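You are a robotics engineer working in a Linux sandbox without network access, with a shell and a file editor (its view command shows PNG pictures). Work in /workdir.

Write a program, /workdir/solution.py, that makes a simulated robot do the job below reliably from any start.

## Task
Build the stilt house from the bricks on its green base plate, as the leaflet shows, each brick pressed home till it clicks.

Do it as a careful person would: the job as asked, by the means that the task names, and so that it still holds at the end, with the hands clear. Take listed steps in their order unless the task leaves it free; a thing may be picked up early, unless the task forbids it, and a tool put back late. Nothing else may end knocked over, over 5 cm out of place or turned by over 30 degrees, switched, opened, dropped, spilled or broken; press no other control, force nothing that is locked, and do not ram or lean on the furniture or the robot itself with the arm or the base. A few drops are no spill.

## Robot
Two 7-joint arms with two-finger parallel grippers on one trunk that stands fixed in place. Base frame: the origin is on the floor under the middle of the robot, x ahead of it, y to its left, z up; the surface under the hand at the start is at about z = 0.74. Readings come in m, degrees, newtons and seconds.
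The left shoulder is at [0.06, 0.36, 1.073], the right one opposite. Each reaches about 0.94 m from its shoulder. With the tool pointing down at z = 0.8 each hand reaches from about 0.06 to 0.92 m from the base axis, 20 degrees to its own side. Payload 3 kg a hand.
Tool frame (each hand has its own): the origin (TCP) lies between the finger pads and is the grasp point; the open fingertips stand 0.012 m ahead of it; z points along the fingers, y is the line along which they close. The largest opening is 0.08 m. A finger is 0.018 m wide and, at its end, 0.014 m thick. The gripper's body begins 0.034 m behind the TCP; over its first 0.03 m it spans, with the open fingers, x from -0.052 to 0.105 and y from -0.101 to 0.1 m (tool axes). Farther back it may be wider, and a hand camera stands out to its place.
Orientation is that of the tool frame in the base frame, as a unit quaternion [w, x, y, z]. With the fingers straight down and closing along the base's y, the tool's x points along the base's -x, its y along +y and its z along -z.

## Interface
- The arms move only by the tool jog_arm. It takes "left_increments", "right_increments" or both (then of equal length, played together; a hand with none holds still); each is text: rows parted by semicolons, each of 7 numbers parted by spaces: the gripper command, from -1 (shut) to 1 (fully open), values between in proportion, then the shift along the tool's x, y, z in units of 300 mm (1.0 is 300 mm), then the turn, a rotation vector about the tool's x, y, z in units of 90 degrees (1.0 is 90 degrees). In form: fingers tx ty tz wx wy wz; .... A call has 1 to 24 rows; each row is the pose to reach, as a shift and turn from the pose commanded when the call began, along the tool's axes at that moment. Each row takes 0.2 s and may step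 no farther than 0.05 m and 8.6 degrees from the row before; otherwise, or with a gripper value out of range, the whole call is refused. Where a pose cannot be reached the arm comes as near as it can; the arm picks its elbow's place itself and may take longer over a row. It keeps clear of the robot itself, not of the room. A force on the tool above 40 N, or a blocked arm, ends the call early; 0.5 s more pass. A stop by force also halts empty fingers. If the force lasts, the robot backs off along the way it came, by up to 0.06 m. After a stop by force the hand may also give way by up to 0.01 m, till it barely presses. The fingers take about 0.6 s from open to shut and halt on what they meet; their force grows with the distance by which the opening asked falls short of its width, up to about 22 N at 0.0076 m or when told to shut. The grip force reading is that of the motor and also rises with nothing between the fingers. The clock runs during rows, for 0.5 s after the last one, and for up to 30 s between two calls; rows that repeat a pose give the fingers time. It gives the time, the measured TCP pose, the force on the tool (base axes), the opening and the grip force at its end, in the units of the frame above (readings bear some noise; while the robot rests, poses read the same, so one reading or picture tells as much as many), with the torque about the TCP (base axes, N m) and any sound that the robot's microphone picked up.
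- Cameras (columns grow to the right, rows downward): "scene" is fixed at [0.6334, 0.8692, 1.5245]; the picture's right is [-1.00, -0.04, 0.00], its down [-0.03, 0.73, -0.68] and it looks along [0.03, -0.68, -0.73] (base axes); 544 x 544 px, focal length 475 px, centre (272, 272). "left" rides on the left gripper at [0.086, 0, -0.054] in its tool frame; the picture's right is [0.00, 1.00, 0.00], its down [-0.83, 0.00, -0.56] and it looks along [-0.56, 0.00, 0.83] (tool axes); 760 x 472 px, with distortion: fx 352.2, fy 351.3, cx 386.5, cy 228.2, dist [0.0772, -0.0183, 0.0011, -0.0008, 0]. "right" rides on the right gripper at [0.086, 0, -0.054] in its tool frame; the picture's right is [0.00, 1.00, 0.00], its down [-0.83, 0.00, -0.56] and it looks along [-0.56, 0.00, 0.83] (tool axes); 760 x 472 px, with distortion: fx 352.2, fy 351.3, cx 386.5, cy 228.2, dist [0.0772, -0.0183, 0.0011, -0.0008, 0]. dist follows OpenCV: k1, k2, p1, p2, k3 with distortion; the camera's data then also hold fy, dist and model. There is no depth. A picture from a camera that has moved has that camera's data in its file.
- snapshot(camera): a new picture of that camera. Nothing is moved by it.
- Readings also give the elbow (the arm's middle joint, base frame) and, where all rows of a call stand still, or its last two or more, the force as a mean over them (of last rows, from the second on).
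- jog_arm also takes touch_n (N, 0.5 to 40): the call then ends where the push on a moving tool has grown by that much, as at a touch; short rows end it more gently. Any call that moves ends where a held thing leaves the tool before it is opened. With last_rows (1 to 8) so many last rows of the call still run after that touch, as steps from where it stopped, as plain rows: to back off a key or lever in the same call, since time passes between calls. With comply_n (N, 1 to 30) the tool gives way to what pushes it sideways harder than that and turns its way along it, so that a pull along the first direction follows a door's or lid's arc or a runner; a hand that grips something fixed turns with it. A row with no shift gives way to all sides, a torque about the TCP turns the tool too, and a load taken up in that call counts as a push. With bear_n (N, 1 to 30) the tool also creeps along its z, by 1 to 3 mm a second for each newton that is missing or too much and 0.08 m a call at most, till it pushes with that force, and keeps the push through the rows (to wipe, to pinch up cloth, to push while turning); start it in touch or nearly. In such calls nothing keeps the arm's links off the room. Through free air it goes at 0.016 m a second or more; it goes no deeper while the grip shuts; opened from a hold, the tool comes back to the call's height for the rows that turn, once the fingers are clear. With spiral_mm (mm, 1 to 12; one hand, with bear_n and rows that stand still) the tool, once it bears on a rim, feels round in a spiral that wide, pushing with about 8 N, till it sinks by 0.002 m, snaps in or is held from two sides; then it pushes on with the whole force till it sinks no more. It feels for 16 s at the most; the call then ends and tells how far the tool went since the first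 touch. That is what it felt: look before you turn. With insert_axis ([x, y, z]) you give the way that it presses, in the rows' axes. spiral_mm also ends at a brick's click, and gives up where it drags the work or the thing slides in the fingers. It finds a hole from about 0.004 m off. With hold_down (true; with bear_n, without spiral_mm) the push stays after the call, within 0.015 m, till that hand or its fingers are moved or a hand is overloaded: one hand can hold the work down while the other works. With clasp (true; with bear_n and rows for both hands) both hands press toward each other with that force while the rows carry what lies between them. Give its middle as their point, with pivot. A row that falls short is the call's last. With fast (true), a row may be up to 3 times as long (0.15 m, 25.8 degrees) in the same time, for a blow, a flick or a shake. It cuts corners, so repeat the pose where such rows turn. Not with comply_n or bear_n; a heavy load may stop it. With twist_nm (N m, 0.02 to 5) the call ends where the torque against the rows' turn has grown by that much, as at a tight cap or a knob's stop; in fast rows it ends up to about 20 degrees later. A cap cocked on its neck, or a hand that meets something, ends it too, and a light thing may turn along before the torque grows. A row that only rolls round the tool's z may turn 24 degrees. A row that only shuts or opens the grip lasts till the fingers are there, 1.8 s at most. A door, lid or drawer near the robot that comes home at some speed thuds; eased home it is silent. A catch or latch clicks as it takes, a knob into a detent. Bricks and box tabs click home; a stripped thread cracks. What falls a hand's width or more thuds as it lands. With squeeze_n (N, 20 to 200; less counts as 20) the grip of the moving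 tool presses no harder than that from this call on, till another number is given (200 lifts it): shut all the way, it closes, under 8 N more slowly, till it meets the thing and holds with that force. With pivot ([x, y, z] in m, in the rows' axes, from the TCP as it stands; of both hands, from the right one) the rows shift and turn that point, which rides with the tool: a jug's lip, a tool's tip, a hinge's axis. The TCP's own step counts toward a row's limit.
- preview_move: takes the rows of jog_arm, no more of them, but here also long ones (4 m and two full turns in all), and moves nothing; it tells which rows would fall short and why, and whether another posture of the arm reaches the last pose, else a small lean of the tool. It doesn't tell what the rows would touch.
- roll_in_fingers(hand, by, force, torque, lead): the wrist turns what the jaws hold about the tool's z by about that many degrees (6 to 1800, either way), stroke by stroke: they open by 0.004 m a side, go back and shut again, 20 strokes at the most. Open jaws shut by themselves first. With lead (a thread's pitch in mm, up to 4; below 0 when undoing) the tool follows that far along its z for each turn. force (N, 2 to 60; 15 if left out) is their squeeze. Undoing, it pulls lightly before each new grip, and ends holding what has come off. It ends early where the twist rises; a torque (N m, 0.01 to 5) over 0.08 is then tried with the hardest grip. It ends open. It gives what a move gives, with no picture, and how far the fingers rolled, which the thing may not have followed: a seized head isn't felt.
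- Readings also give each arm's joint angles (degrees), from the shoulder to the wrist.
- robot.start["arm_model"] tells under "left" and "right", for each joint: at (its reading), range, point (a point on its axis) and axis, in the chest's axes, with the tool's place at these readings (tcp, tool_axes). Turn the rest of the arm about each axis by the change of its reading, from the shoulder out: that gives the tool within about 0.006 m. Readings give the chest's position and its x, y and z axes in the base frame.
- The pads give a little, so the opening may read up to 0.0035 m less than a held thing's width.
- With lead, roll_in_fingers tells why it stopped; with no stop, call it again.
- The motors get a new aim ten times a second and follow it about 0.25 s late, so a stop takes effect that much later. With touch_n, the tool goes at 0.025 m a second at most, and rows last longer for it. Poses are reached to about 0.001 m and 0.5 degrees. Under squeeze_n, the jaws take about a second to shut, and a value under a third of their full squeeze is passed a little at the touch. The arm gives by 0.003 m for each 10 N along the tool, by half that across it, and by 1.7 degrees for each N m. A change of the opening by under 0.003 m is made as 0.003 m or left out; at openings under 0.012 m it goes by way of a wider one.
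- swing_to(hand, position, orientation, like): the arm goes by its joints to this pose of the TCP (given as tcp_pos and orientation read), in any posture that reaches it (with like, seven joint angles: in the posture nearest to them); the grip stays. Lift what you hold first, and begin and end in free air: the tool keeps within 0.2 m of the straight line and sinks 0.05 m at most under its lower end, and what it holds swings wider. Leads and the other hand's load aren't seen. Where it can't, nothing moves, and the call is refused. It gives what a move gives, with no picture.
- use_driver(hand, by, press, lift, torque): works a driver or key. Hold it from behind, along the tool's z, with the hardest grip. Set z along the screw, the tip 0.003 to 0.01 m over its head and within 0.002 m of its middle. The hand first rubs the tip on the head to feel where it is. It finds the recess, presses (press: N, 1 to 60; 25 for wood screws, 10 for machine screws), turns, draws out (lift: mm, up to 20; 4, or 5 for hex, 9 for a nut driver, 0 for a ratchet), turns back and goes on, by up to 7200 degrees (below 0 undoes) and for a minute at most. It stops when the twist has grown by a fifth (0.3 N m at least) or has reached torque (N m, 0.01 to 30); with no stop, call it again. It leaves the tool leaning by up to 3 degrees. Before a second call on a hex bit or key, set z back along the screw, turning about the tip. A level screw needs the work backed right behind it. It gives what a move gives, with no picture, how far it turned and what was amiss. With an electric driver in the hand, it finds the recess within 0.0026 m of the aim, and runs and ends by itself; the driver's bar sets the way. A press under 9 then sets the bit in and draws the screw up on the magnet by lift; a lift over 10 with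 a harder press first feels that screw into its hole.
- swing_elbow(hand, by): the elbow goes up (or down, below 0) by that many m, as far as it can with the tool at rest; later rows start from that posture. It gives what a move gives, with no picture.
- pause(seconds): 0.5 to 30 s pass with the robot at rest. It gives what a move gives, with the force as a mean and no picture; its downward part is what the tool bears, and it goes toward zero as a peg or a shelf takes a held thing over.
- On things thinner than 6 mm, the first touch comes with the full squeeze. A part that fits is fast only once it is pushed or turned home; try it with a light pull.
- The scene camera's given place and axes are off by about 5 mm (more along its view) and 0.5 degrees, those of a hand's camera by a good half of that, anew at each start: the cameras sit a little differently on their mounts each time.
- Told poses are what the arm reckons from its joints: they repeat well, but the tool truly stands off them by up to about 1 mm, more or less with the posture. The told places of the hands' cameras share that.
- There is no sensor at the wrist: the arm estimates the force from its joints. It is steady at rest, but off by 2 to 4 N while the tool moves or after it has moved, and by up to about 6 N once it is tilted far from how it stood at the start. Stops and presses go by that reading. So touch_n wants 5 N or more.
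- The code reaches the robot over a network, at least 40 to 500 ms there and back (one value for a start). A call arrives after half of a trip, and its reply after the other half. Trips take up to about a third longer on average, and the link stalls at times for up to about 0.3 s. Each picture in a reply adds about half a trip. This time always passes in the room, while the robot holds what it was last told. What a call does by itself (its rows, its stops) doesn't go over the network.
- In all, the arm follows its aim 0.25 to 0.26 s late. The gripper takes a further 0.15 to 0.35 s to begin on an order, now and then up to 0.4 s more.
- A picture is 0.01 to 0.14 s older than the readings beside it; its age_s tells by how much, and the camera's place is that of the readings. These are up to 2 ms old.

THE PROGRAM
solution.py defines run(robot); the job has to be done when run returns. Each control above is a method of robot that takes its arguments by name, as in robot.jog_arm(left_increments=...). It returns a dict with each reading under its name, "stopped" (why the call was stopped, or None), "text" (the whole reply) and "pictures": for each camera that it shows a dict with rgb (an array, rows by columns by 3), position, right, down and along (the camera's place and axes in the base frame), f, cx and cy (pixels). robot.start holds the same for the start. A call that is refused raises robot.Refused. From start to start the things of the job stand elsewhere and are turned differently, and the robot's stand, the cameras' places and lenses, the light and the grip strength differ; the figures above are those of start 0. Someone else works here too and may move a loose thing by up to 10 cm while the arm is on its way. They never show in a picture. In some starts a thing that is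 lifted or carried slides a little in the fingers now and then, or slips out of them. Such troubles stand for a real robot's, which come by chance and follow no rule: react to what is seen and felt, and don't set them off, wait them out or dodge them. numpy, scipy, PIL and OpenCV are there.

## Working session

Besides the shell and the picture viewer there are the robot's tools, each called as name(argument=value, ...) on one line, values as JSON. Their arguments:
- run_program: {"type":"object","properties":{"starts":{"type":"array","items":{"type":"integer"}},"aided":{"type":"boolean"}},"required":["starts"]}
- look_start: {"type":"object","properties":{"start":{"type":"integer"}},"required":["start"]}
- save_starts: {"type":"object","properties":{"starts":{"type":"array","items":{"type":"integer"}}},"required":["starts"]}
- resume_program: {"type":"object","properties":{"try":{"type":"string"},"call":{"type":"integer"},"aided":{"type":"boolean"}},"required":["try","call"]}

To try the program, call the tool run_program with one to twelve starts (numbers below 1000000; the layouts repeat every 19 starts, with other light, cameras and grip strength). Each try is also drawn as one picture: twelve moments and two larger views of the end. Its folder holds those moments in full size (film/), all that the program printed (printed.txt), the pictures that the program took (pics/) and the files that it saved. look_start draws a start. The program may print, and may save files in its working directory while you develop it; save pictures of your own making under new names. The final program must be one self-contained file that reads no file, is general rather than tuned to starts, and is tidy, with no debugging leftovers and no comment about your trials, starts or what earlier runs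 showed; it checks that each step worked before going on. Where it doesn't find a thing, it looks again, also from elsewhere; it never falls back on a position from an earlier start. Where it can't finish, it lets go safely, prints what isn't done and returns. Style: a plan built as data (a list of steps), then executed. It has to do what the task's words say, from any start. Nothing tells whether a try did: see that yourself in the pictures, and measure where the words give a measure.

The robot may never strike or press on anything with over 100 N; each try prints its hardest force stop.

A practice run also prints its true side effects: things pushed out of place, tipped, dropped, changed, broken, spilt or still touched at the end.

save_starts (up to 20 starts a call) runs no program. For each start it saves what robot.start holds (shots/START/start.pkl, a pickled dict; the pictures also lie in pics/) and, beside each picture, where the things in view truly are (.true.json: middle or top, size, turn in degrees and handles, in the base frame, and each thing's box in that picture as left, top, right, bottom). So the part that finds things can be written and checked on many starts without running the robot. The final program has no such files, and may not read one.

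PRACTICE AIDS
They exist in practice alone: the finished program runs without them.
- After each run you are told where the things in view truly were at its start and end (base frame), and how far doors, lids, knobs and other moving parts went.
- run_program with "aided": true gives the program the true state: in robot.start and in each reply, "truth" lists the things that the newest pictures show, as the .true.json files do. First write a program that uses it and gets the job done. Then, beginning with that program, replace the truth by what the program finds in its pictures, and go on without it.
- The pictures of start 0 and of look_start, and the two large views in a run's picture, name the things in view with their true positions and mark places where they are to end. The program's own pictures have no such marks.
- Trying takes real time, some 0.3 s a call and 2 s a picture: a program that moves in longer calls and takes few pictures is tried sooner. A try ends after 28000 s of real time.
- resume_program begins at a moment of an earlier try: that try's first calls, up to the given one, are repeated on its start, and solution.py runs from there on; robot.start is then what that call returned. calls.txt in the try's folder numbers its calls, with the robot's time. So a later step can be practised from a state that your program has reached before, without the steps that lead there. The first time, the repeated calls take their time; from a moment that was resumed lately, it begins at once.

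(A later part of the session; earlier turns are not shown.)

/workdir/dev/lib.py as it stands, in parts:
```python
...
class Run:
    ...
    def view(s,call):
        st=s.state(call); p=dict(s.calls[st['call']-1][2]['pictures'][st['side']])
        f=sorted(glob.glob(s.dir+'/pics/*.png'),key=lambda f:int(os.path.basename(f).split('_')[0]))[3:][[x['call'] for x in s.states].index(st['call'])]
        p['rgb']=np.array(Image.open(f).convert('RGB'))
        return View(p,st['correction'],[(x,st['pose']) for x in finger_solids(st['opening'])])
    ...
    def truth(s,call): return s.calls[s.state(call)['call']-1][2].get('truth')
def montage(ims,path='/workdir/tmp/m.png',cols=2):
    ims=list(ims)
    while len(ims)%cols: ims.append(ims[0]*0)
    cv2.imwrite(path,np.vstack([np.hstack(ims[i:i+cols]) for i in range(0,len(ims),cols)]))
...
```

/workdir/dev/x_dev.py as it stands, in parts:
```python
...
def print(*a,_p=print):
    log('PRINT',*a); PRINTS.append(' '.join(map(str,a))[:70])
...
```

run_program(starts=[114,115,116,117,120,122,124,125,126,128,130,132])

```text
start 114: the program ran to its end; ended at 1076 s after 571 calls; force stops 0; side effects: none; picture: runs/031_start114/film.png
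truly, at the start (base frame, m): green base plate middle [0.747, 0.201, 0.761], turned -82.0 degrees; brown round brick middle [0.729, -0.148, 0.767], turned 95.0 degrees; brown round brick middle [0.715, 0.557, 0.767], turned -85.0 degrees; brown round brick middle [0.647, 0.543, 0.767], turned -84.0 degrees; brown round brick middle [0.785, -0.094, 0.767], turned -81.0 degrees; orange two-by-six brick middle [0.797, 0.403, 0.767], turned 99.0 degrees; orange two-by-six brick middle [0.717, -0.048, 0.767], turned -84.0 degrees; yellow two-by-six brick middle [0.78, 0.528, 0.767], turned -82.0 degrees; yellow two-by-six brick middle [0.659, -0.122, 0.767], turned 98.0 degrees; red two-by-two sloped brick middle [0.783, -0.028, 0.767], turned 93.0 degrees; red two-by-two sloped brick middle [0.704, 0.045, 0.767], turned -84.0 degrees; white two-by-six brick middle [0.722, 0.455, 0.767], turned -82.0 degrees; white two-by-six brick middle [0.594, 0.426, 0.767], turned -84.0 degrees; red two-by-three sloped brick middle [0.653, 0.474, 0.767], turned -82.0 degrees; red two-by-three sloped brick middle [0.665, 0.389, 0.767], turned 100.0 degrees; red two-by-three sloped brick middle [0.58, 0.528, 0.767], turned -80.0 degrees
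truly, at the end (base frame, m): green base plate middle [0.75, 0.197, 0.761], turned -81.0 degrees; brown round brick middle [0.713, 0.223, 0.774], turned 99.0 degrees; brown round brick middle [0.723, 0.16, 0.774], turned -81.0 degrees; orange two-by-six brick middle [0.718, 0.192, 0.793], turned -81.0 degrees; yellow two-by-six brick middle [0.745, 0.228, 0.812], turned -171.0 degrees; yellow two-by-six brick middle [0.755, 0.165, 0.812], turned -171.0 degrees; red two-by-two sloped brick middle [0.755, 0.165, 0.831], turned -81.0 degrees; red two-by-two sloped brick middle [0.745, 0.228, 0.831], turned 99.0 degrees; white two-by-six brick middle [0.782, 0.202, 0.831], turned -81.0 degrees; white two-by-six brick middle [0.718, 0.192, 0.831], turned -81.0 degrees; red two-by-three sloped brick middle [0.785, 0.178, 0.851], turned -81.0 degrees; red two-by-three sloped brick middle [0.778, 0.226, 0.851], turned 99.0 degrees; red two-by-three sloped brick middle [0.715, 0.216, 0.851], turned 99.0 degrees; red two-by-three sloped brick middle [0.722, 0.168, 0.851], turned -81.0 degrees; brown two-by-six brick middle [0.75, 0.197, 0.87], turned -171.0 degrees; yellow t-shirt middle [0.844, 0.784, 0.777], its own corners (two of the hem, then the upper outer ends) [[0.858, 0.706, 0.746], [0.84, 0.777, 0.746], [0.936, 0.845, 0.746], [0.774, 0.721, 0.746]], the middle of its top edge [0.856, 0.87, 0.75], 21% lying open
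Looking again: the brown round brick is not where it was.
The stilt house is built.

start 115: the program ran to its end; ended at 953 s after 582 calls; force stops 0; side effects: none; picture: runs/031_start115/film.png
truly, at the start (base frame, m): green base plate middle [0.757, -0.073, 0.76], turned -102.0 degrees; brown round brick middle [0.618, -0.393, 0.766], turned 74.0 degrees; brown round brick middle [0.853, 0.272, 0.766], turned -106.0 degrees; brown round brick middle [0.784, 0.283, 0.766], turned -104.0 degrees; brown round brick middle [0.689, -0.362, 0.766], turned -102.0 degrees; orange two-by-six brick middle [0.875, 0.099, 0.766], turned 78.0 degrees; orange two-by-six brick middle [0.642, -0.295, 0.766], turned -105.0 degrees; yellow two-by-six brick middle [0.903, 0.222, 0.766], turned -102.0 degrees; yellow two-by-six brick middle [0.562, -0.344, 0.766], turned 78.0 degrees; red two-by-two sloped brick middle [0.71, -0.299, 0.766], turned 72.0 degrees; red two-by-two sloped brick middle [0.663, -0.204, 0.766], turned -104.0 degrees; white two-by-six brick middle [0.823, 0.174, 0.766], turned -102.0 degrees; white two-by-six brick middle [0.694, 0.192, 0.766], turned -104.0 degrees; red two-by-three sloped brick middle [0.765, 0.216, 0.766], turned -102.0 degrees; red two-by-three sloped brick middle [0.747, 0.132, 0.766], turned 79.0 degrees; red two-by-three sloped brick middle [0.716, 0.292, 0.766], turned -100.0 degrees
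truly, at the end (base frame, m): green base plate middle [0.693, -0.015, 0.76], turned -92.0 degrees; brown round brick middle [0.662, 0.018, 0.773], turned 88.0 degrees; brown round brick middle [0.66, -0.046, 0.773], turned -92.0 degrees; brown round brick middle [0.726, 0.016, 0.773], turned -92.0 degrees; brown round brick middle [0.724, -0.048, 0.773], turned -92.0 degrees; orange two-by-six brick middle [0.661, -0.014, 0.792], turned 88.0 degrees; orange two-by-six brick middle [0.725, -0.016, 0.792], turned -92.0 degrees; yellow two-by-six brick middle [0.692, -0.047, 0.811], turned 178.0 degrees; yellow two-by-six brick middle [0.694, 0.017, 0.811], turned 178.0 degrees; red two-by-two sloped brick middle [0.694, 0.017, 0.83], turned 88.0 degrees; red two-by-two sloped brick middle [0.692, -0.047, 0.83], turned -92.0 degrees; white two-by-six brick middle [0.661, -0.014, 0.83], turned -92.0 degrees; white two-by-six brick middle [0.725, -0.016, 0.83], turned -92.0 degrees; red two-by-three sloped brick middle [0.662, 0.01, 0.849], turned 88.0 degrees; red two-by-three sloped brick middle [0.726, 0.008, 0.85], turned 88.0 degrees; red two-by-three sloped brick middle [0.66, -0.038, 0.849], turned -92.0 degrees
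The stilt house is built.

start 116: the program ran to its end; ended at 1293 s after 636 calls; force stops 0; side effects: none; picture: runs/031_start116/film.png
truly, at the start (base frame, m): green base plate middle [0.778, -0.035, 0.765], turned -102.0 degrees; brown round brick middle [0.642, -0.357, 0.771], turned 75.0 degrees; brown round brick middle [0.869, 0.311, 0.771], turned -105.0 degrees; brown round brick middle [0.801, 0.321, 0.771], turned -103.0 degrees; brown round brick middle [0.713, -0.325, 0.771], turned -101.0 degrees; orange two-by-six brick middle [0.894, 0.138, 0.771], turned 79.0 degrees; orange two-by-six brick middle [0.665, -0.259, 0.771], turned -104.0 degrees; yellow two-by-six brick middle [0.92, 0.261, 0.771], turned -102.0 degrees; yellow two-by-six brick middle [0.586, -0.309, 0.771], turned 78.0 degrees; red two-by-two sloped brick middle [0.734, -0.262, 0.771], turned 73.0 degrees; red two-by-two sloped brick middle [0.685, -0.167, 0.771], turned -103.0 degrees; white two-by-six brick middle [0.841, 0.212, 0.771], turned -101.0 degrees; white two-by-six brick middle [0.711, 0.229, 0.771], turned -104.0 degrees; red two-by-three sloped brick middle [0.782, 0.254, 0.771], turned -101.0 degrees; red two-by-three sloped brick middle [0.765, 0.17, 0.771], turned 80.0 degrees; red two-by-three sloped brick middle [0.732, 0.329, 0.771], turned -100.0 degrees
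truly, at the end (base frame, m): green base plate middle [0.714, 0.0, 0.765], turned -99.0 degrees; brown round brick middle [0.751, 0.027, 0.778], turned 81.0 degrees; brown round brick middle [0.678, -0.026, 0.778], turned -99.0 degrees; brown round brick middle [0.688, 0.037, 0.778], turned -99.0 degrees; brown round brick middle [0.741, -0.036, 0.778], turned -9.0 degrees; orange two-by-six brick middle [0.683, 0.005, 0.797], turned 81.0 degrees; orange two-by-six brick middle [0.746, -0.005, 0.797], turned -99.0 degrees; yellow two-by-six brick middle [0.709, -0.031, 0.816], turned 171.0 degrees; yellow two-by-six brick middle [0.719, 0.032, 0.816], turned 171.0 degrees; red two-by-two sloped brick middle [0.719, 0.032, 0.835], turned 81.0 degrees; red two-by-two sloped brick middle [0.709, -0.031, 0.835], turned -99.0 degrees; white two-by-six brick middle [0.683, 0.005, 0.835], turned -99.0 degrees; white two-by-six brick middle [0.746, -0.005, 0.835], turned -99.0 degrees; red two-by-three sloped brick middle [0.686, 0.029, 0.854], turned 81.0 degrees; red two-by-three sloped brick middle [0.75, 0.019, 0.854], turned 81.0 degrees; red two-by-three sloped brick middle [0.679, -0.019, 0.854], turned -99.0 degrees
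Looking again: the brown round brick is not where it was.
Looking again: the red two-by-three sloped brick slipped out of the fingers.
The stilt house is built.

start 117: the program ran to its end; ended at 971 s after 613 calls; force stops 0; side effects: none; picture: runs/031_start117/film.png
truly, at the start (base frame, m): green base plate middle [0.769, 0.104, 0.763], turned -91.0 degrees; brown round brick middle [0.695, -0.238, 0.77], turned 86.0 degrees; brown round brick middle [0.795, 0.461, 0.77], turned -94.0 degrees; brown round brick middle [0.726, 0.458, 0.77], turned -93.0 degrees; brown round brick middle [0.759, -0.193, 0.77], turned -91.0 degrees; orange two-by-six brick middle [0.851, 0.296, 0.77], turned 89.0 degrees; orange two-by-six brick middle [0.699, -0.137, 0.77], turned -94.0 degrees; yellow two-by-six brick middle [0.854, 0.421, 0.77], turned -91.0 degrees; yellow two-by-six brick middle [0.63, -0.201, 0.77], turned 89.0 degrees; red two-by-two sloped brick middle [0.767, -0.128, 0.77], turned 84.0 degrees; red two-by-two sloped brick middle [0.702, -0.043, 0.77], turned -93.0 degrees; white two-by-six brick middle [0.785, 0.359, 0.77], turned -91.0 degrees; white two-by-six brick middle [0.655, 0.351, 0.77], turned -93.0 degrees; red two-by-three sloped brick middle [0.72, 0.389, 0.77], turned -91.0 degrees; red two-by-three sloped brick middle [0.719, 0.303, 0.77], turned 90.0 degrees; red two-by-three sloped brick middle [0.657, 0.453, 0.77], turned -89.0 degrees
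truly, at the end (base frame, m): green base plate middle [0.76, 0.111, 0.763], turned -94.0 degrees; brown round brick middle [0.726, 0.081, 0.776], turned 86.0 degrees; brown round brick middle [0.794, 0.141, 0.776], turned -94.0 degrees; brown round brick middle [0.73, 0.145, 0.776], turned -94.0 degrees; orange two-by-six brick middle [0.728, 0.113, 0.795], turned 86.0 degrees; orange two-by-six brick middle [0.792, 0.109, 0.795], turned -94.0 degrees; yellow two-by-six brick middle [0.758, 0.079, 0.815], turned 176.0 degrees; yellow two-by-six brick middle [0.762, 0.143, 0.815], turned 176.0 degrees; red two-by-two sloped brick middle [0.758, 0.079, 0.834], turned -94.0 degrees; red two-by-two sloped brick middle [0.762, 0.143, 0.834], turned 86.0 degrees; white two-by-six brick middle [0.792, 0.109, 0.834], turned -94.0 degrees; white two-by-six brick middle [0.728, 0.113, 0.834], turned -94.0 degrees; red two-by-three sloped brick middle [0.79, 0.085, 0.853], turned -94.0 degrees; red two-by-three sloped brick middle [0.793, 0.133, 0.853], turned 87.0 degrees; red two-by-three sloped brick middle [0.729, 0.137, 0.853], turned 87.0 degrees; red two-by-three sloped brick middle [0.726, 0.089, 0.853], turned -93.0 degrees
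The stilt house is built.

start 120: the program ran to its end; ended at 1105 s after 600 calls; force stops 0; side effects: none; picture: runs/031_start120/film.png
truly, at the start (base frame, m): green base plate middle [0.752, -0.048, 0.764], turned -103.0 degrees; brown round brick middle [0.611, -0.368, 0.771], turned 74.0 degrees; brown round brick middle [0.85, 0.296, 0.771], turned -106.0 degrees; brown round brick middle [0.782, 0.307, 0.771], turned -104.0 degrees; brown round brick middle [0.683, -0.337, 0.771], turned -102.0 degrees; orange two-by-six brick middle [0.872, 0.123, 0.771], turned 78.0 degrees; orange two-by-six brick middle [0.636, -0.27, 0.771], turned -105.0 degrees; yellow two-by-six brick middle [0.9, 0.245, 0.771], turned -103.0 degrees; yellow two-by-six brick middle [0.556, -0.319, 0.771], turned 77.0 degrees; red two-by-two sloped brick middle [0.704, -0.275, 0.771], turned 72.0 degrees; red two-by-two sloped brick middle [0.657, -0.179, 0.771], turned -104.0 degrees; white two-by-six brick middle [0.82, 0.198, 0.771], turned -102.0 degrees; white two-by-six brick middle [0.691, 0.217, 0.771], turned -105.0 degrees; red two-by-three sloped brick middle [0.762, 0.241, 0.771], turned -102.0 degrees; red two-by-three sloped brick middle [0.743, 0.157, 0.771], turned 79.0 degrees; red two-by-three sloped brick middle [0.713, 0.317, 0.771], turned -101.0 degrees
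truly, at the end (base frame, m): green base plate middle [0.694, -0.01, 0.764], turned -105.0 degrees; brown round brick middle [0.672, 0.029, 0.777], turned 75.0 degrees; brown round brick middle [0.655, -0.033, 0.777], turned -105.0 degrees; brown round brick middle [0.734, 0.012, 0.777], turned -105.0 degrees; brown round brick middle [0.717, -0.05, 0.777], turned -105.0 degrees; orange two-by-six brick middle [0.664, -0.002, 0.796], turned 75.0 degrees; orange two-by-six brick middle [0.725, -0.019, 0.796], turned -105.0 degrees; yellow two-by-six brick middle [0.686, -0.041, 0.816], turned 165.0 degrees; yellow two-by-six brick middle [0.703, 0.021, 0.816], turned 165.0 degrees; red two-by-two sloped brick middle [0.703, 0.021, 0.835], turned 75.0 degrees; red two-by-two sloped brick middle [0.686, -0.041, 0.835], turned -106.0 degrees; white two-by-six brick middle [0.664, -0.002, 0.835], turned -105.0 degrees; white two-by-six brick middle [0.725, -0.019, 0.835], turned -105.0 degrees; red two-by-three sloped brick middle [0.719, -0.042, 0.854], turned -105.0 degrees; red two-by-three sloped brick middle [0.732, 0.004, 0.854], turned 75.0 degrees; red two-by-three sloped brick middle [0.67, 0.021, 0.854], turned 75.0 degrees
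The stilt house is built.

start 122: the program ran to its end; ended at 991 s after 578 calls; force stops 0; side effects: none; picture: runs/031_start122/film.png
truly, at the start (base frame, m): green base plate middle [0.766, 0.123, 0.76], turned -89.0 degrees; brown round brick middle [0.703, -0.22, 0.766], turned 87.0 degrees; brown round brick middle [0.78, 0.481, 0.766], turned -93.0 degrees; brown round brick middle [0.712, 0.476, 0.766], turned -91.0 degrees; brown round brick middle [0.765, -0.174, 0.766], turned -89.0 degrees; orange two-by-six brick middle [0.842, 0.318, 0.766], turned 91.0 degrees; orange two-by-six brick middle [0.704, -0.119, 0.766], turned -92.0 degrees; yellow two-by-six brick middle [0.841, 0.444, 0.766], turned -89.0 degrees; yellow two-by-six brick middle [0.638, -0.185, 0.766], turned 91.0 degrees; red two-by-two sloped brick middle [0.772, -0.108, 0.766], turned 86.0 degrees; red two-by-two sloped brick middle [0.704, -0.026, 0.766], turned -91.0 degrees; white two-by-six brick middle [0.774, 0.379, 0.766], turned -89.0 degrees; white two-by-six brick middle [0.644, 0.367, 0.766], turned -91.0 degrees; red two-by-three sloped brick middle [0.708, 0.407, 0.766], turned -89.0 degrees; red two-by-three sloped brick middle [0.71, 0.321, 0.766], turned 92.0 degrees; red two-by-three sloped brick middle [0.643, 0.469, 0.766], turned -87.0 degrees
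truly, at the end (base frame, m): green base plate middle [0.763, 0.125, 0.76], turned -90.0 degrees; brown round brick middle [0.731, 0.093, 0.772], turned 90.0 degrees; brown round brick middle [0.794, 0.157, 0.772], turned -90.0 degrees; brown round brick middle [0.73, 0.157, 0.772], turned -90.0 degrees; orange two-by-six brick middle [0.795, 0.125, 0.792], turned 90.0 degrees; orange two-by-six brick middle [0.73, 0.125, 0.792], turned -90.0 degrees; yellow two-by-six brick middle [0.762, 0.157, 0.811], turned -180.0 degrees; yellow two-by-six brick middle [0.763, 0.093, 0.811], turned -180.0 degrees; red two-by-two sloped brick middle [0.763, 0.093, 0.83], turned -90.0 degrees; red two-by-two sloped brick middle [0.762, 0.157, 0.83], turned 90.0 degrees; white two-by-six brick middle [0.794, 0.125, 0.83], turned -90.0 degrees; white two-by-six brick middle [0.73, 0.125, 0.83], turned -90.0 degrees; red two-by-three sloped brick middle [0.795, 0.101, 0.849], turned -90.0 degrees; red two-by-three sloped brick middle [0.794, 0.149, 0.849], turned 90.0 degrees; red two-by-three sloped brick middle [0.73, 0.149, 0.849], turned 90.0 degrees; red two-by-three sloped brick middle [0.731, 0.101, 0.849], turned -90.0 degrees
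Looking again: the brown round brick is not where it was.
The stilt house is built.

start 124: the program ran to its end; ended at 994 s after 617 calls; force stops 0; side effects: none; picture: runs/031_start124/film.png
truly, at the start (base frame, m): green base plate middle [0.772, -0.038, 0.761], turned -99.0 degrees; brown round brick middle [0.649, -0.366, 0.767], turned 77.0 degrees; brown round brick middle [0.849, 0.311, 0.767], turned -103.0 degrees; brown round brick middle [0.78, 0.318, 0.767], turned -101.0 degrees; brown round brick middle [0.719, -0.331, 0.767], turned -99.0 degrees; orange two-by-six brick middle [0.881, 0.14, 0.767], turned 81.0 degrees; orange two-by-six brick middle [0.668, -0.266, 0.767], turned -102.0 degrees; yellow two-by-six brick middle [0.901, 0.264, 0.767], turned -99.0 degrees; yellow two-by-six brick middle [0.591, -0.32, 0.767], turned 81.0 degrees; red two-by-two sloped brick middle [0.737, -0.267, 0.767], turned 76.0 degrees; red two-by-two sloped brick middle [0.684, -0.174, 0.767], turned -101.0 degrees; white two-by-six brick middle [0.825, 0.211, 0.767], turned -99.0 degrees; white two-by-six brick middle [0.694, 0.223, 0.767], turned -101.0 degrees; red two-by-three sloped brick middle [0.764, 0.251, 0.767], turned -99.0 degrees; red two-by-three sloped brick middle [0.751, 0.166, 0.767], turned 82.0 degrees; red two-by-three sloped brick middle [0.711, 0.324, 0.767], turned -97.0 degrees
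truly, at the end (base frame, m): green base plate middle [0.722, -0.022, 0.761], turned -81.0 degrees; brown round brick middle [0.685, 0.005, 0.774], turned 99.0 degrees; brown round brick middle [0.695, -0.058, 0.774], turned -81.0 degrees; brown round brick middle [0.748, 0.015, 0.774], turned -81.0 degrees; brown round brick middle [0.758, -0.048, 0.774], turned -81.0 degrees; orange two-by-six brick middle [0.69, -0.027, 0.793], turned 99.0 degrees; orange two-by-six brick middle [0.753, -0.017, 0.793], turned -81.0 degrees; yellow two-by-six brick middle [0.727, -0.053, 0.812], turned -171.0 degrees; yellow two-by-six brick middle [0.717, 0.01, 0.812], turned -171.0 degrees; red two-by-two sloped brick middle [0.717, 0.01, 0.831], turned 99.0 degrees; red two-by-two sloped brick middle [0.727, -0.053, 0.831], turned -81.0 degrees; white two-by-six brick middle [0.753, -0.017, 0.831], turned 99.0 degrees; white two-by-six brick middle [0.69, -0.027, 0.831], turned -81.0 degrees; red two-by-three sloped brick middle [0.686, -0.003, 0.851], turned 99.0 degrees; red two-by-three sloped brick middle [0.75, 0.007, 0.851], turned 99.0 degrees; red two-by-three sloped brick middle [0.694, -0.05, 0.851], turned -81.0 degrees
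Looking again: the yellow two-by-six brick slipped out of the fingers.
Looking again: the brown two-by-six brick slipped out of the fingers.
The stilt house is built.

start 125: the program ran to its end; ended at 898 s after 622 calls; force stops 0; side effects: none; picture: runs/031_start125/film.png
truly, at the start (base frame, m): green base plate middle [0.758, 0.091, 0.747], turned -90.0 degrees; brown round brick middle [0.689, -0.251, 0.754], turned 86.0 degrees; brown round brick middle [0.779, 0.449, 0.754], turned -94.0 degrees; brown round brick middle [0.71, 0.445, 0.754], turned -92.0 degrees; brown round brick middle [0.752, -0.206, 0.754], turned -90.0 degrees; orange two-by-six brick middle [0.838, 0.284, 0.754], turned 90.0 degrees; orange two-by-six brick middle [0.692, -0.15, 0.754], turned -93.0 degrees; yellow two-by-six brick middle [0.838, 0.41, 0.754], turned -90.0 degrees; yellow two-by-six brick middle [0.624, -0.215, 0.754], turned 90.0 degrees; red two-by-two sloped brick middle [0.76, -0.14, 0.754], turned 85.0 degrees; red two-by-two sloped brick middle [0.693, -0.057, 0.754], turned -92.0 degrees; white two-by-six brick middle [0.771, 0.346, 0.754], turned -90.0 degrees; white two-by-six brick middle [0.64, 0.337, 0.754], turned -92.0 degrees; red two-by-three sloped brick middle [0.705, 0.376, 0.754], turned -90.0 degrees; red two-by-three sloped brick middle [0.705, 0.29, 0.754], turned 91.0 degrees; red two-by-three sloped brick middle [0.641, 0.439, 0.754], turned -88.0 degrees
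truly, at the end (base frame, m): green base plate middle [0.745, 0.094, 0.747], turned -94.0 degrees; brown round brick middle [0.711, 0.065, 0.76], turned 86.0 degrees; brown round brick middle [0.775, 0.06, 0.76], turned -94.0 degrees; brown round brick middle [0.78, 0.124, 0.76], turned -94.0 degrees; brown round brick middle [0.716, 0.129, 0.76], turned -94.0 degrees; orange two-by-six brick middle [0.777, 0.092, 0.779], turned 86.0 degrees; orange two-by-six brick middle [0.714, 0.097, 0.779], turned -94.0 degrees; yellow two-by-six brick middle [0.748, 0.126, 0.799], turned 176.0 degrees; yellow two-by-six brick middle [0.743, 0.062, 0.799], turned 176.0 degrees; red two-by-two sloped brick middle [0.743, 0.062, 0.818], turned -94.0 degrees; red two-by-two sloped brick middle [0.748, 0.126, 0.818], turned 86.0 degrees; white two-by-six brick middle [0.777, 0.092, 0.818], turned -94.0 degrees; white two-by-six brick middle [0.713, 0.097, 0.818], turned -94.0 degrees; red two-by-three sloped brick middle [0.776, 0.068, 0.837], turned -94.0 degrees; red two-by-three sloped brick middle [0.779, 0.116, 0.837], turned 86.0 degrees; red two-by-three sloped brick middle [0.715, 0.121, 0.837], turned 86.0 degrees
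The stilt house is built.

start 126: the program ran to its end; ended at 938 s after 546 calls; force stops 0; side effects: none; picture: runs/031_start126/film.png
truly, at the start (base frame, m): green base plate middle [0.77, -0.014, 0.761], turned -98.0 degrees; brown round brick middle [0.654, -0.344, 0.767], turned 78.0 degrees; brown round brick middle [0.84, 0.337, 0.767], turned -102.0 degrees; brown round brick middle [0.772, 0.342, 0.767], turned -100.0 degrees; brown round brick middle [0.722, -0.308, 0.767], turned -98.0 degrees; orange two-by-six brick middle [0.875, 0.166, 0.767], turned 82.0 degrees; orange two-by-six brick middle [0.67, -0.244, 0.767], turned -101.0 degrees; yellow two-by-six brick middle [0.894, 0.29, 0.767], turned -98.0 degrees; yellow two-by-six brick middle [0.594, -0.299, 0.767], turned 82.0 degrees; red two-by-two sloped brick middle [0.739, -0.244, 0.767], turned 77.0 degrees; red two-by-two sloped brick middle [0.685, -0.152, 0.767], turned -100.0 degrees; white two-by-six brick middle [0.818, 0.236, 0.767], turned -98.0 degrees; white two-by-six brick middle [0.688, 0.246, 0.767], turned -100.0 degrees; red two-by-three sloped brick middle [0.757, 0.275, 0.767], turned -98.0 degrees; red two-by-three sloped brick middle [0.745, 0.19, 0.767], turned 83.0 degrees; red two-by-three sloped brick middle [0.702, 0.347, 0.767], turned -96.0 degrees
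truly, at the end (base frame, m): green base plate middle [0.713, 0.005, 0.761], turned -87.0 degrees; brown round brick middle [0.68, 0.035, 0.773], turned 93.0 degrees; brown round brick middle [0.683, -0.029, 0.773], turned -87.0 degrees; brown round brick middle [0.744, 0.039, 0.773], turned -87.0 degrees; brown round brick middle [0.747, -0.025, 0.773], turned -87.0 degrees; orange two-by-six brick middle [0.681, 0.003, 0.793], turned 93.0 degrees; orange two-by-six brick middle [0.745, 0.007, 0.793], turned -87.0 degrees; yellow two-by-six brick middle [0.715, -0.027, 0.812], turned -177.0 degrees; yellow two-by-six brick middle [0.712, 0.037, 0.812], turned -177.0 degrees; red two-by-two sloped brick middle [0.712, 0.037, 0.831], turned 93.0 degrees; red two-by-two sloped brick middle [0.715, -0.027, 0.831], turned -87.0 degrees; white two-by-six brick middle [0.681, 0.003, 0.831], turned -87.0 degrees; white two-by-six brick middle [0.745, 0.007, 0.831], turned -87.0 degrees; red two-by-three sloped brick middle [0.68, 0.027, 0.85], turned 93.0 degrees; red two-by-three sloped brick middle [0.744, 0.031, 0.85], turned 93.0 degrees; red two-by-three sloped brick middle [0.683, -0.021, 0.85], turned -87.0 degrees
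The stilt house is built.

start 128: the program ran to its end; ended at 935 s after 554 calls; force stops 0; side effects: none; picture: runs/031_start128/film.png
truly, at the start (base frame, m): green base plate middle [0.732, 0.181, 0.754], turned -85.0 degrees; brown round brick middle [0.697, -0.167, 0.761], turned 92.0 degrees; brown round brick middle [0.717, 0.538, 0.761], turned -88.0 degrees; brown round brick middle [0.649, 0.528, 0.761], turned -86.0 degrees; brown round brick middle [0.755, -0.116, 0.761], turned -84.0 degrees; orange two-by-six brick middle [0.792, 0.38, 0.761], turned 96.0 degrees; orange two-by-six brick middle [0.69, -0.066, 0.761], turned -87.0 degrees; yellow two-by-six brick middle [0.78, 0.506, 0.761], turned -85.0 degrees; yellow two-by-six brick middle [0.629, -0.138, 0.761], turned 95.0 degrees; red two-by-two sloped brick middle [0.757, -0.049, 0.761], turned 90.0 degrees; red two-by-two sloped brick middle [0.682, 0.027, 0.761], turned -86.0 degrees; white two-by-six brick middle [0.719, 0.436, 0.761], turned -84.0 degrees; white two-by-six brick middle [0.59, 0.413, 0.761], turned -87.0 degrees; red two-by-three sloped brick middle [0.651, 0.458, 0.761], turned -84.0 degrees; red two-by-three sloped brick middle [0.659, 0.373, 0.761], turned 97.0 degrees; red two-by-three sloped brick middle [0.581, 0.515, 0.761], turned -83.0 degrees
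truly, at the end (base frame, m): green base plate middle [0.733, 0.18, 0.754], turned -85.0 degrees; brown round brick middle [0.704, 0.145, 0.767], turned -175.0 degrees; brown round brick middle [0.698, 0.209, 0.767], turned -85.0 degrees; orange two-by-six brick middle [0.701, 0.177, 0.786], turned -85.0 degrees; yellow two-by-six brick middle [0.73, 0.212, 0.806], turned -175.0 degrees; yellow two-by-six brick middle [0.736, 0.148, 0.806], turned -175.0 degrees; red two-by-two sloped brick middle [0.736, 0.148, 0.825], turned -85.0 degrees; red two-by-two sloped brick middle [0.73, 0.212, 0.825], turned 95.0 degrees; white two-by-six brick middle [0.764, 0.183, 0.825], turned -85.0 degrees; white two-by-six brick middle [0.701, 0.177, 0.825], turned -85.0 degrees; red two-by-three sloped brick middle [0.767, 0.159, 0.844], turned -85.0 degrees; red two-by-three sloped brick middle [0.762, 0.207, 0.844], turned 95.0 degrees; red two-by-three sloped brick middle [0.699, 0.201, 0.844], turned 95.0 degrees; red two-by-three sloped brick middle [0.703, 0.153, 0.844], turned -85.0 degrees; brown two-by-six brick middle [0.733, 0.18, 0.863], turned -175.0 degrees
The stilt house is built.

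start 130: the program ran to its end; ended at 846 s after 541 calls; force stops 0; side effects: none; picture: runs/031_start130/film.png
truly, at the start (base frame, m): green base plate middle [0.744, -0.049, 0.761], turned -103.0 degrees; brown round brick middle [0.6, -0.368, 0.767], turned 73.0 degrees; brown round brick middle [0.845, 0.294, 0.767], turned -107.0 degrees; brown round brick middle [0.777, 0.306, 0.767], turned -105.0 degrees; brown round brick middle [0.672, -0.338, 0.767], turned -103.0 degrees; orange two-by-six brick middle [0.865, 0.121, 0.767], turned 77.0 degrees; orange two-by-six brick middle [0.626, -0.27, 0.767], turned -106.0 degrees; yellow two-by-six brick middle [0.894, 0.243, 0.767], turned -103.0 degrees; yellow two-by-six brick middle [0.545, -0.318, 0.767], turned 77.0 degrees; red two-by-two sloped brick middle [0.694, -0.275, 0.767], turned 72.0 degrees; red two-by-two sloped brick middle [0.648, -0.179, 0.767], turned -105.0 degrees; white two-by-six brick middle [0.814, 0.196, 0.767], turned -103.0 degrees; white two-by-six brick middle [0.685, 0.217, 0.767], turned -105.0 degrees; red two-by-three sloped brick middle [0.757, 0.24, 0.767], turned -103.0 degrees; red two-by-three sloped brick middle [0.737, 0.156, 0.767], turned 78.0 degrees; red two-by-three sloped brick middle [0.708, 0.316, 0.767], turned -101.0 degrees
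truly, at the end (base frame, m): green base plate middle [0.698, -0.011, 0.761], turned -102.0 degrees; brown round brick middle [0.673, 0.027, 0.774], turned 78.0 degrees; brown round brick middle [0.66, -0.036, 0.774], turned -102.0 degrees; brown round brick middle [0.736, 0.014, 0.774], turned -102.0 degrees; brown round brick middle [0.723, -0.049, 0.774], turned -102.0 degrees; orange two-by-six brick middle [0.667, -0.004, 0.793], turned 78.0 degrees; orange two-by-six brick middle [0.729, -0.018, 0.793], turned -102.0 degrees; yellow two-by-six brick middle [0.692, -0.042, 0.812], turned 168.0 degrees; yellow two-by-six brick middle [0.705, 0.02, 0.812], turned 168.0 degrees; red two-by-two sloped brick middle [0.705, 0.02, 0.831], turned 78.0 degrees; red two-by-two sloped brick middle [0.692, -0.042, 0.831], turned -102.0 degrees; white two-by-six brick middle [0.667, -0.004, 0.831], turned -102.0 degrees; white two-by-six brick middle [0.729, -0.018, 0.831], turned -102.0 degrees; red two-by-three sloped brick middle [0.672, 0.019, 0.851], turned 78.0 degrees; red two-by-three sloped brick middle [0.734, 0.006, 0.851], turned 78.0 degrees; red two-by-three sloped brick middle [0.662, -0.028, 0.851], turned -102.0 degrees
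The stilt house is built.

start 132: the program ran to its end; ended at 858 s after 576 calls; force stops 0; side effects: none; picture: runs/031_start132/film.png
truly, at the start (base frame, m): green base plate middle [0.763, 0.189, 0.759], turned -82.0 degrees; brown round brick middle [0.743, -0.16, 0.765], turned 94.0 degrees; brown round brick middle [0.734, 0.546, 0.765], turned -86.0 degrees; brown round brick middle [0.666, 0.532, 0.765], turned -84.0 degrees; brown round brick middle [0.799, -0.106, 0.765], turned -82.0 degrees; orange two-by-six brick middle [0.815, 0.391, 0.765], turned 98.0 degrees; orange two-by-six brick middle [0.731, -0.06, 0.765], turned -85.0 degrees; yellow two-by-six brick middle [0.798, 0.516, 0.765], turned -82.0 degrees; yellow two-by-six brick middle [0.673, -0.133, 0.765], turned 98.0 degrees; red two-by-two sloped brick middle [0.797, -0.04, 0.765], turned 93.0 degrees; red two-by-two sloped brick middle [0.719, 0.033, 0.765], turned -84.0 degrees; white two-by-six brick middle [0.74, 0.443, 0.765], turned -82.0 degrees; white two-by-six brick middle [0.612, 0.416, 0.765], turned -84.0 degrees; red two-by-three sloped brick middle [0.671, 0.463, 0.765], turned -82.0 degrees; red two-by-three sloped brick middle [0.683, 0.378, 0.765], turned 99.0 degrees; red two-by-three sloped brick middle [0.599, 0.517, 0.765], turned -80.0 degrees
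truly, at the end (base frame, m): green base plate middle [0.77, 0.187, 0.759], turned -82.0 degrees; brown round brick middle [0.734, 0.215, 0.772], turned 98.0 degrees; brown round brick middle [0.806, 0.16, 0.772], turned -82.0 degrees; brown round brick middle [0.743, 0.151, 0.772], turned -82.0 degrees; orange two-by-six brick middle [0.802, 0.191, 0.791], turned 98.0 degrees; orange two-by-six brick middle [0.739, 0.183, 0.791], turned -82.0 degrees; yellow two-by-six brick middle [0.766, 0.219, 0.81], turned -172.0 degrees; yellow two-by-six brick middle [0.775, 0.155, 0.81], turned -172.0 degrees; red two-by-two sloped brick middle [0.775, 0.155, 0.829], turned -83.0 degrees; red two-by-two sloped brick middle [0.766, 0.219, 0.829], turned 98.0 degrees; white two-by-six brick middle [0.802, 0.191, 0.829], turned -82.0 degrees; white two-by-six brick middle [0.739, 0.183, 0.829], turned -82.0 degrees; red two-by-three sloped brick middle [0.805, 0.168, 0.848], turned -82.0 degrees; red two-by-three sloped brick middle [0.799, 0.215, 0.848], turned 98.0 degrees; red two-by-three sloped brick middle [0.736, 0.207, 0.849], turned 98.0 degrees; red two-by-three sloped brick middle [0.742, 0.159, 0.849], turned -83.0 degrees
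Looking again: the brown round brick is not where it was.
The stilt house is built.
```

```bash
cd /workdir && ls runs/031_start114/film; python3 - <<'E'
import cv2,glob,numpy as np
ims=[]
for d in sorted(glob.glob('runs/031_*')):
    f=sorted(glob.glob(d+'/pics/*.png'),key=lambda f:int(f.split('/')[-1].split('_')[0]))[-1]
    im=cv2.resize(cv2.imread(f),None,fx=.62,fy=.62,interpolation=cv2.INTER_AREA); cv2.putText(im,d[9:],(5,20),0,.6,(0,255,255),2); ims.append(im)
cv2.imwrite('tmp/m.png',np.vstack([np.hstack(ims[i:i+3]) for i in (0,3,6,9)]))
print(cv2.imread('runs/031_start124/film.png').shape)
E
```

```text
00_0s.png
01_34s.png
02_77s.png
03_116s.png
04_166s.png
05_243s.png
06_349s.png
07_483s.png
08_674s.png
09_791s.png
10_925s.png
11_1076s.png
(1000, 1280, 3)
```

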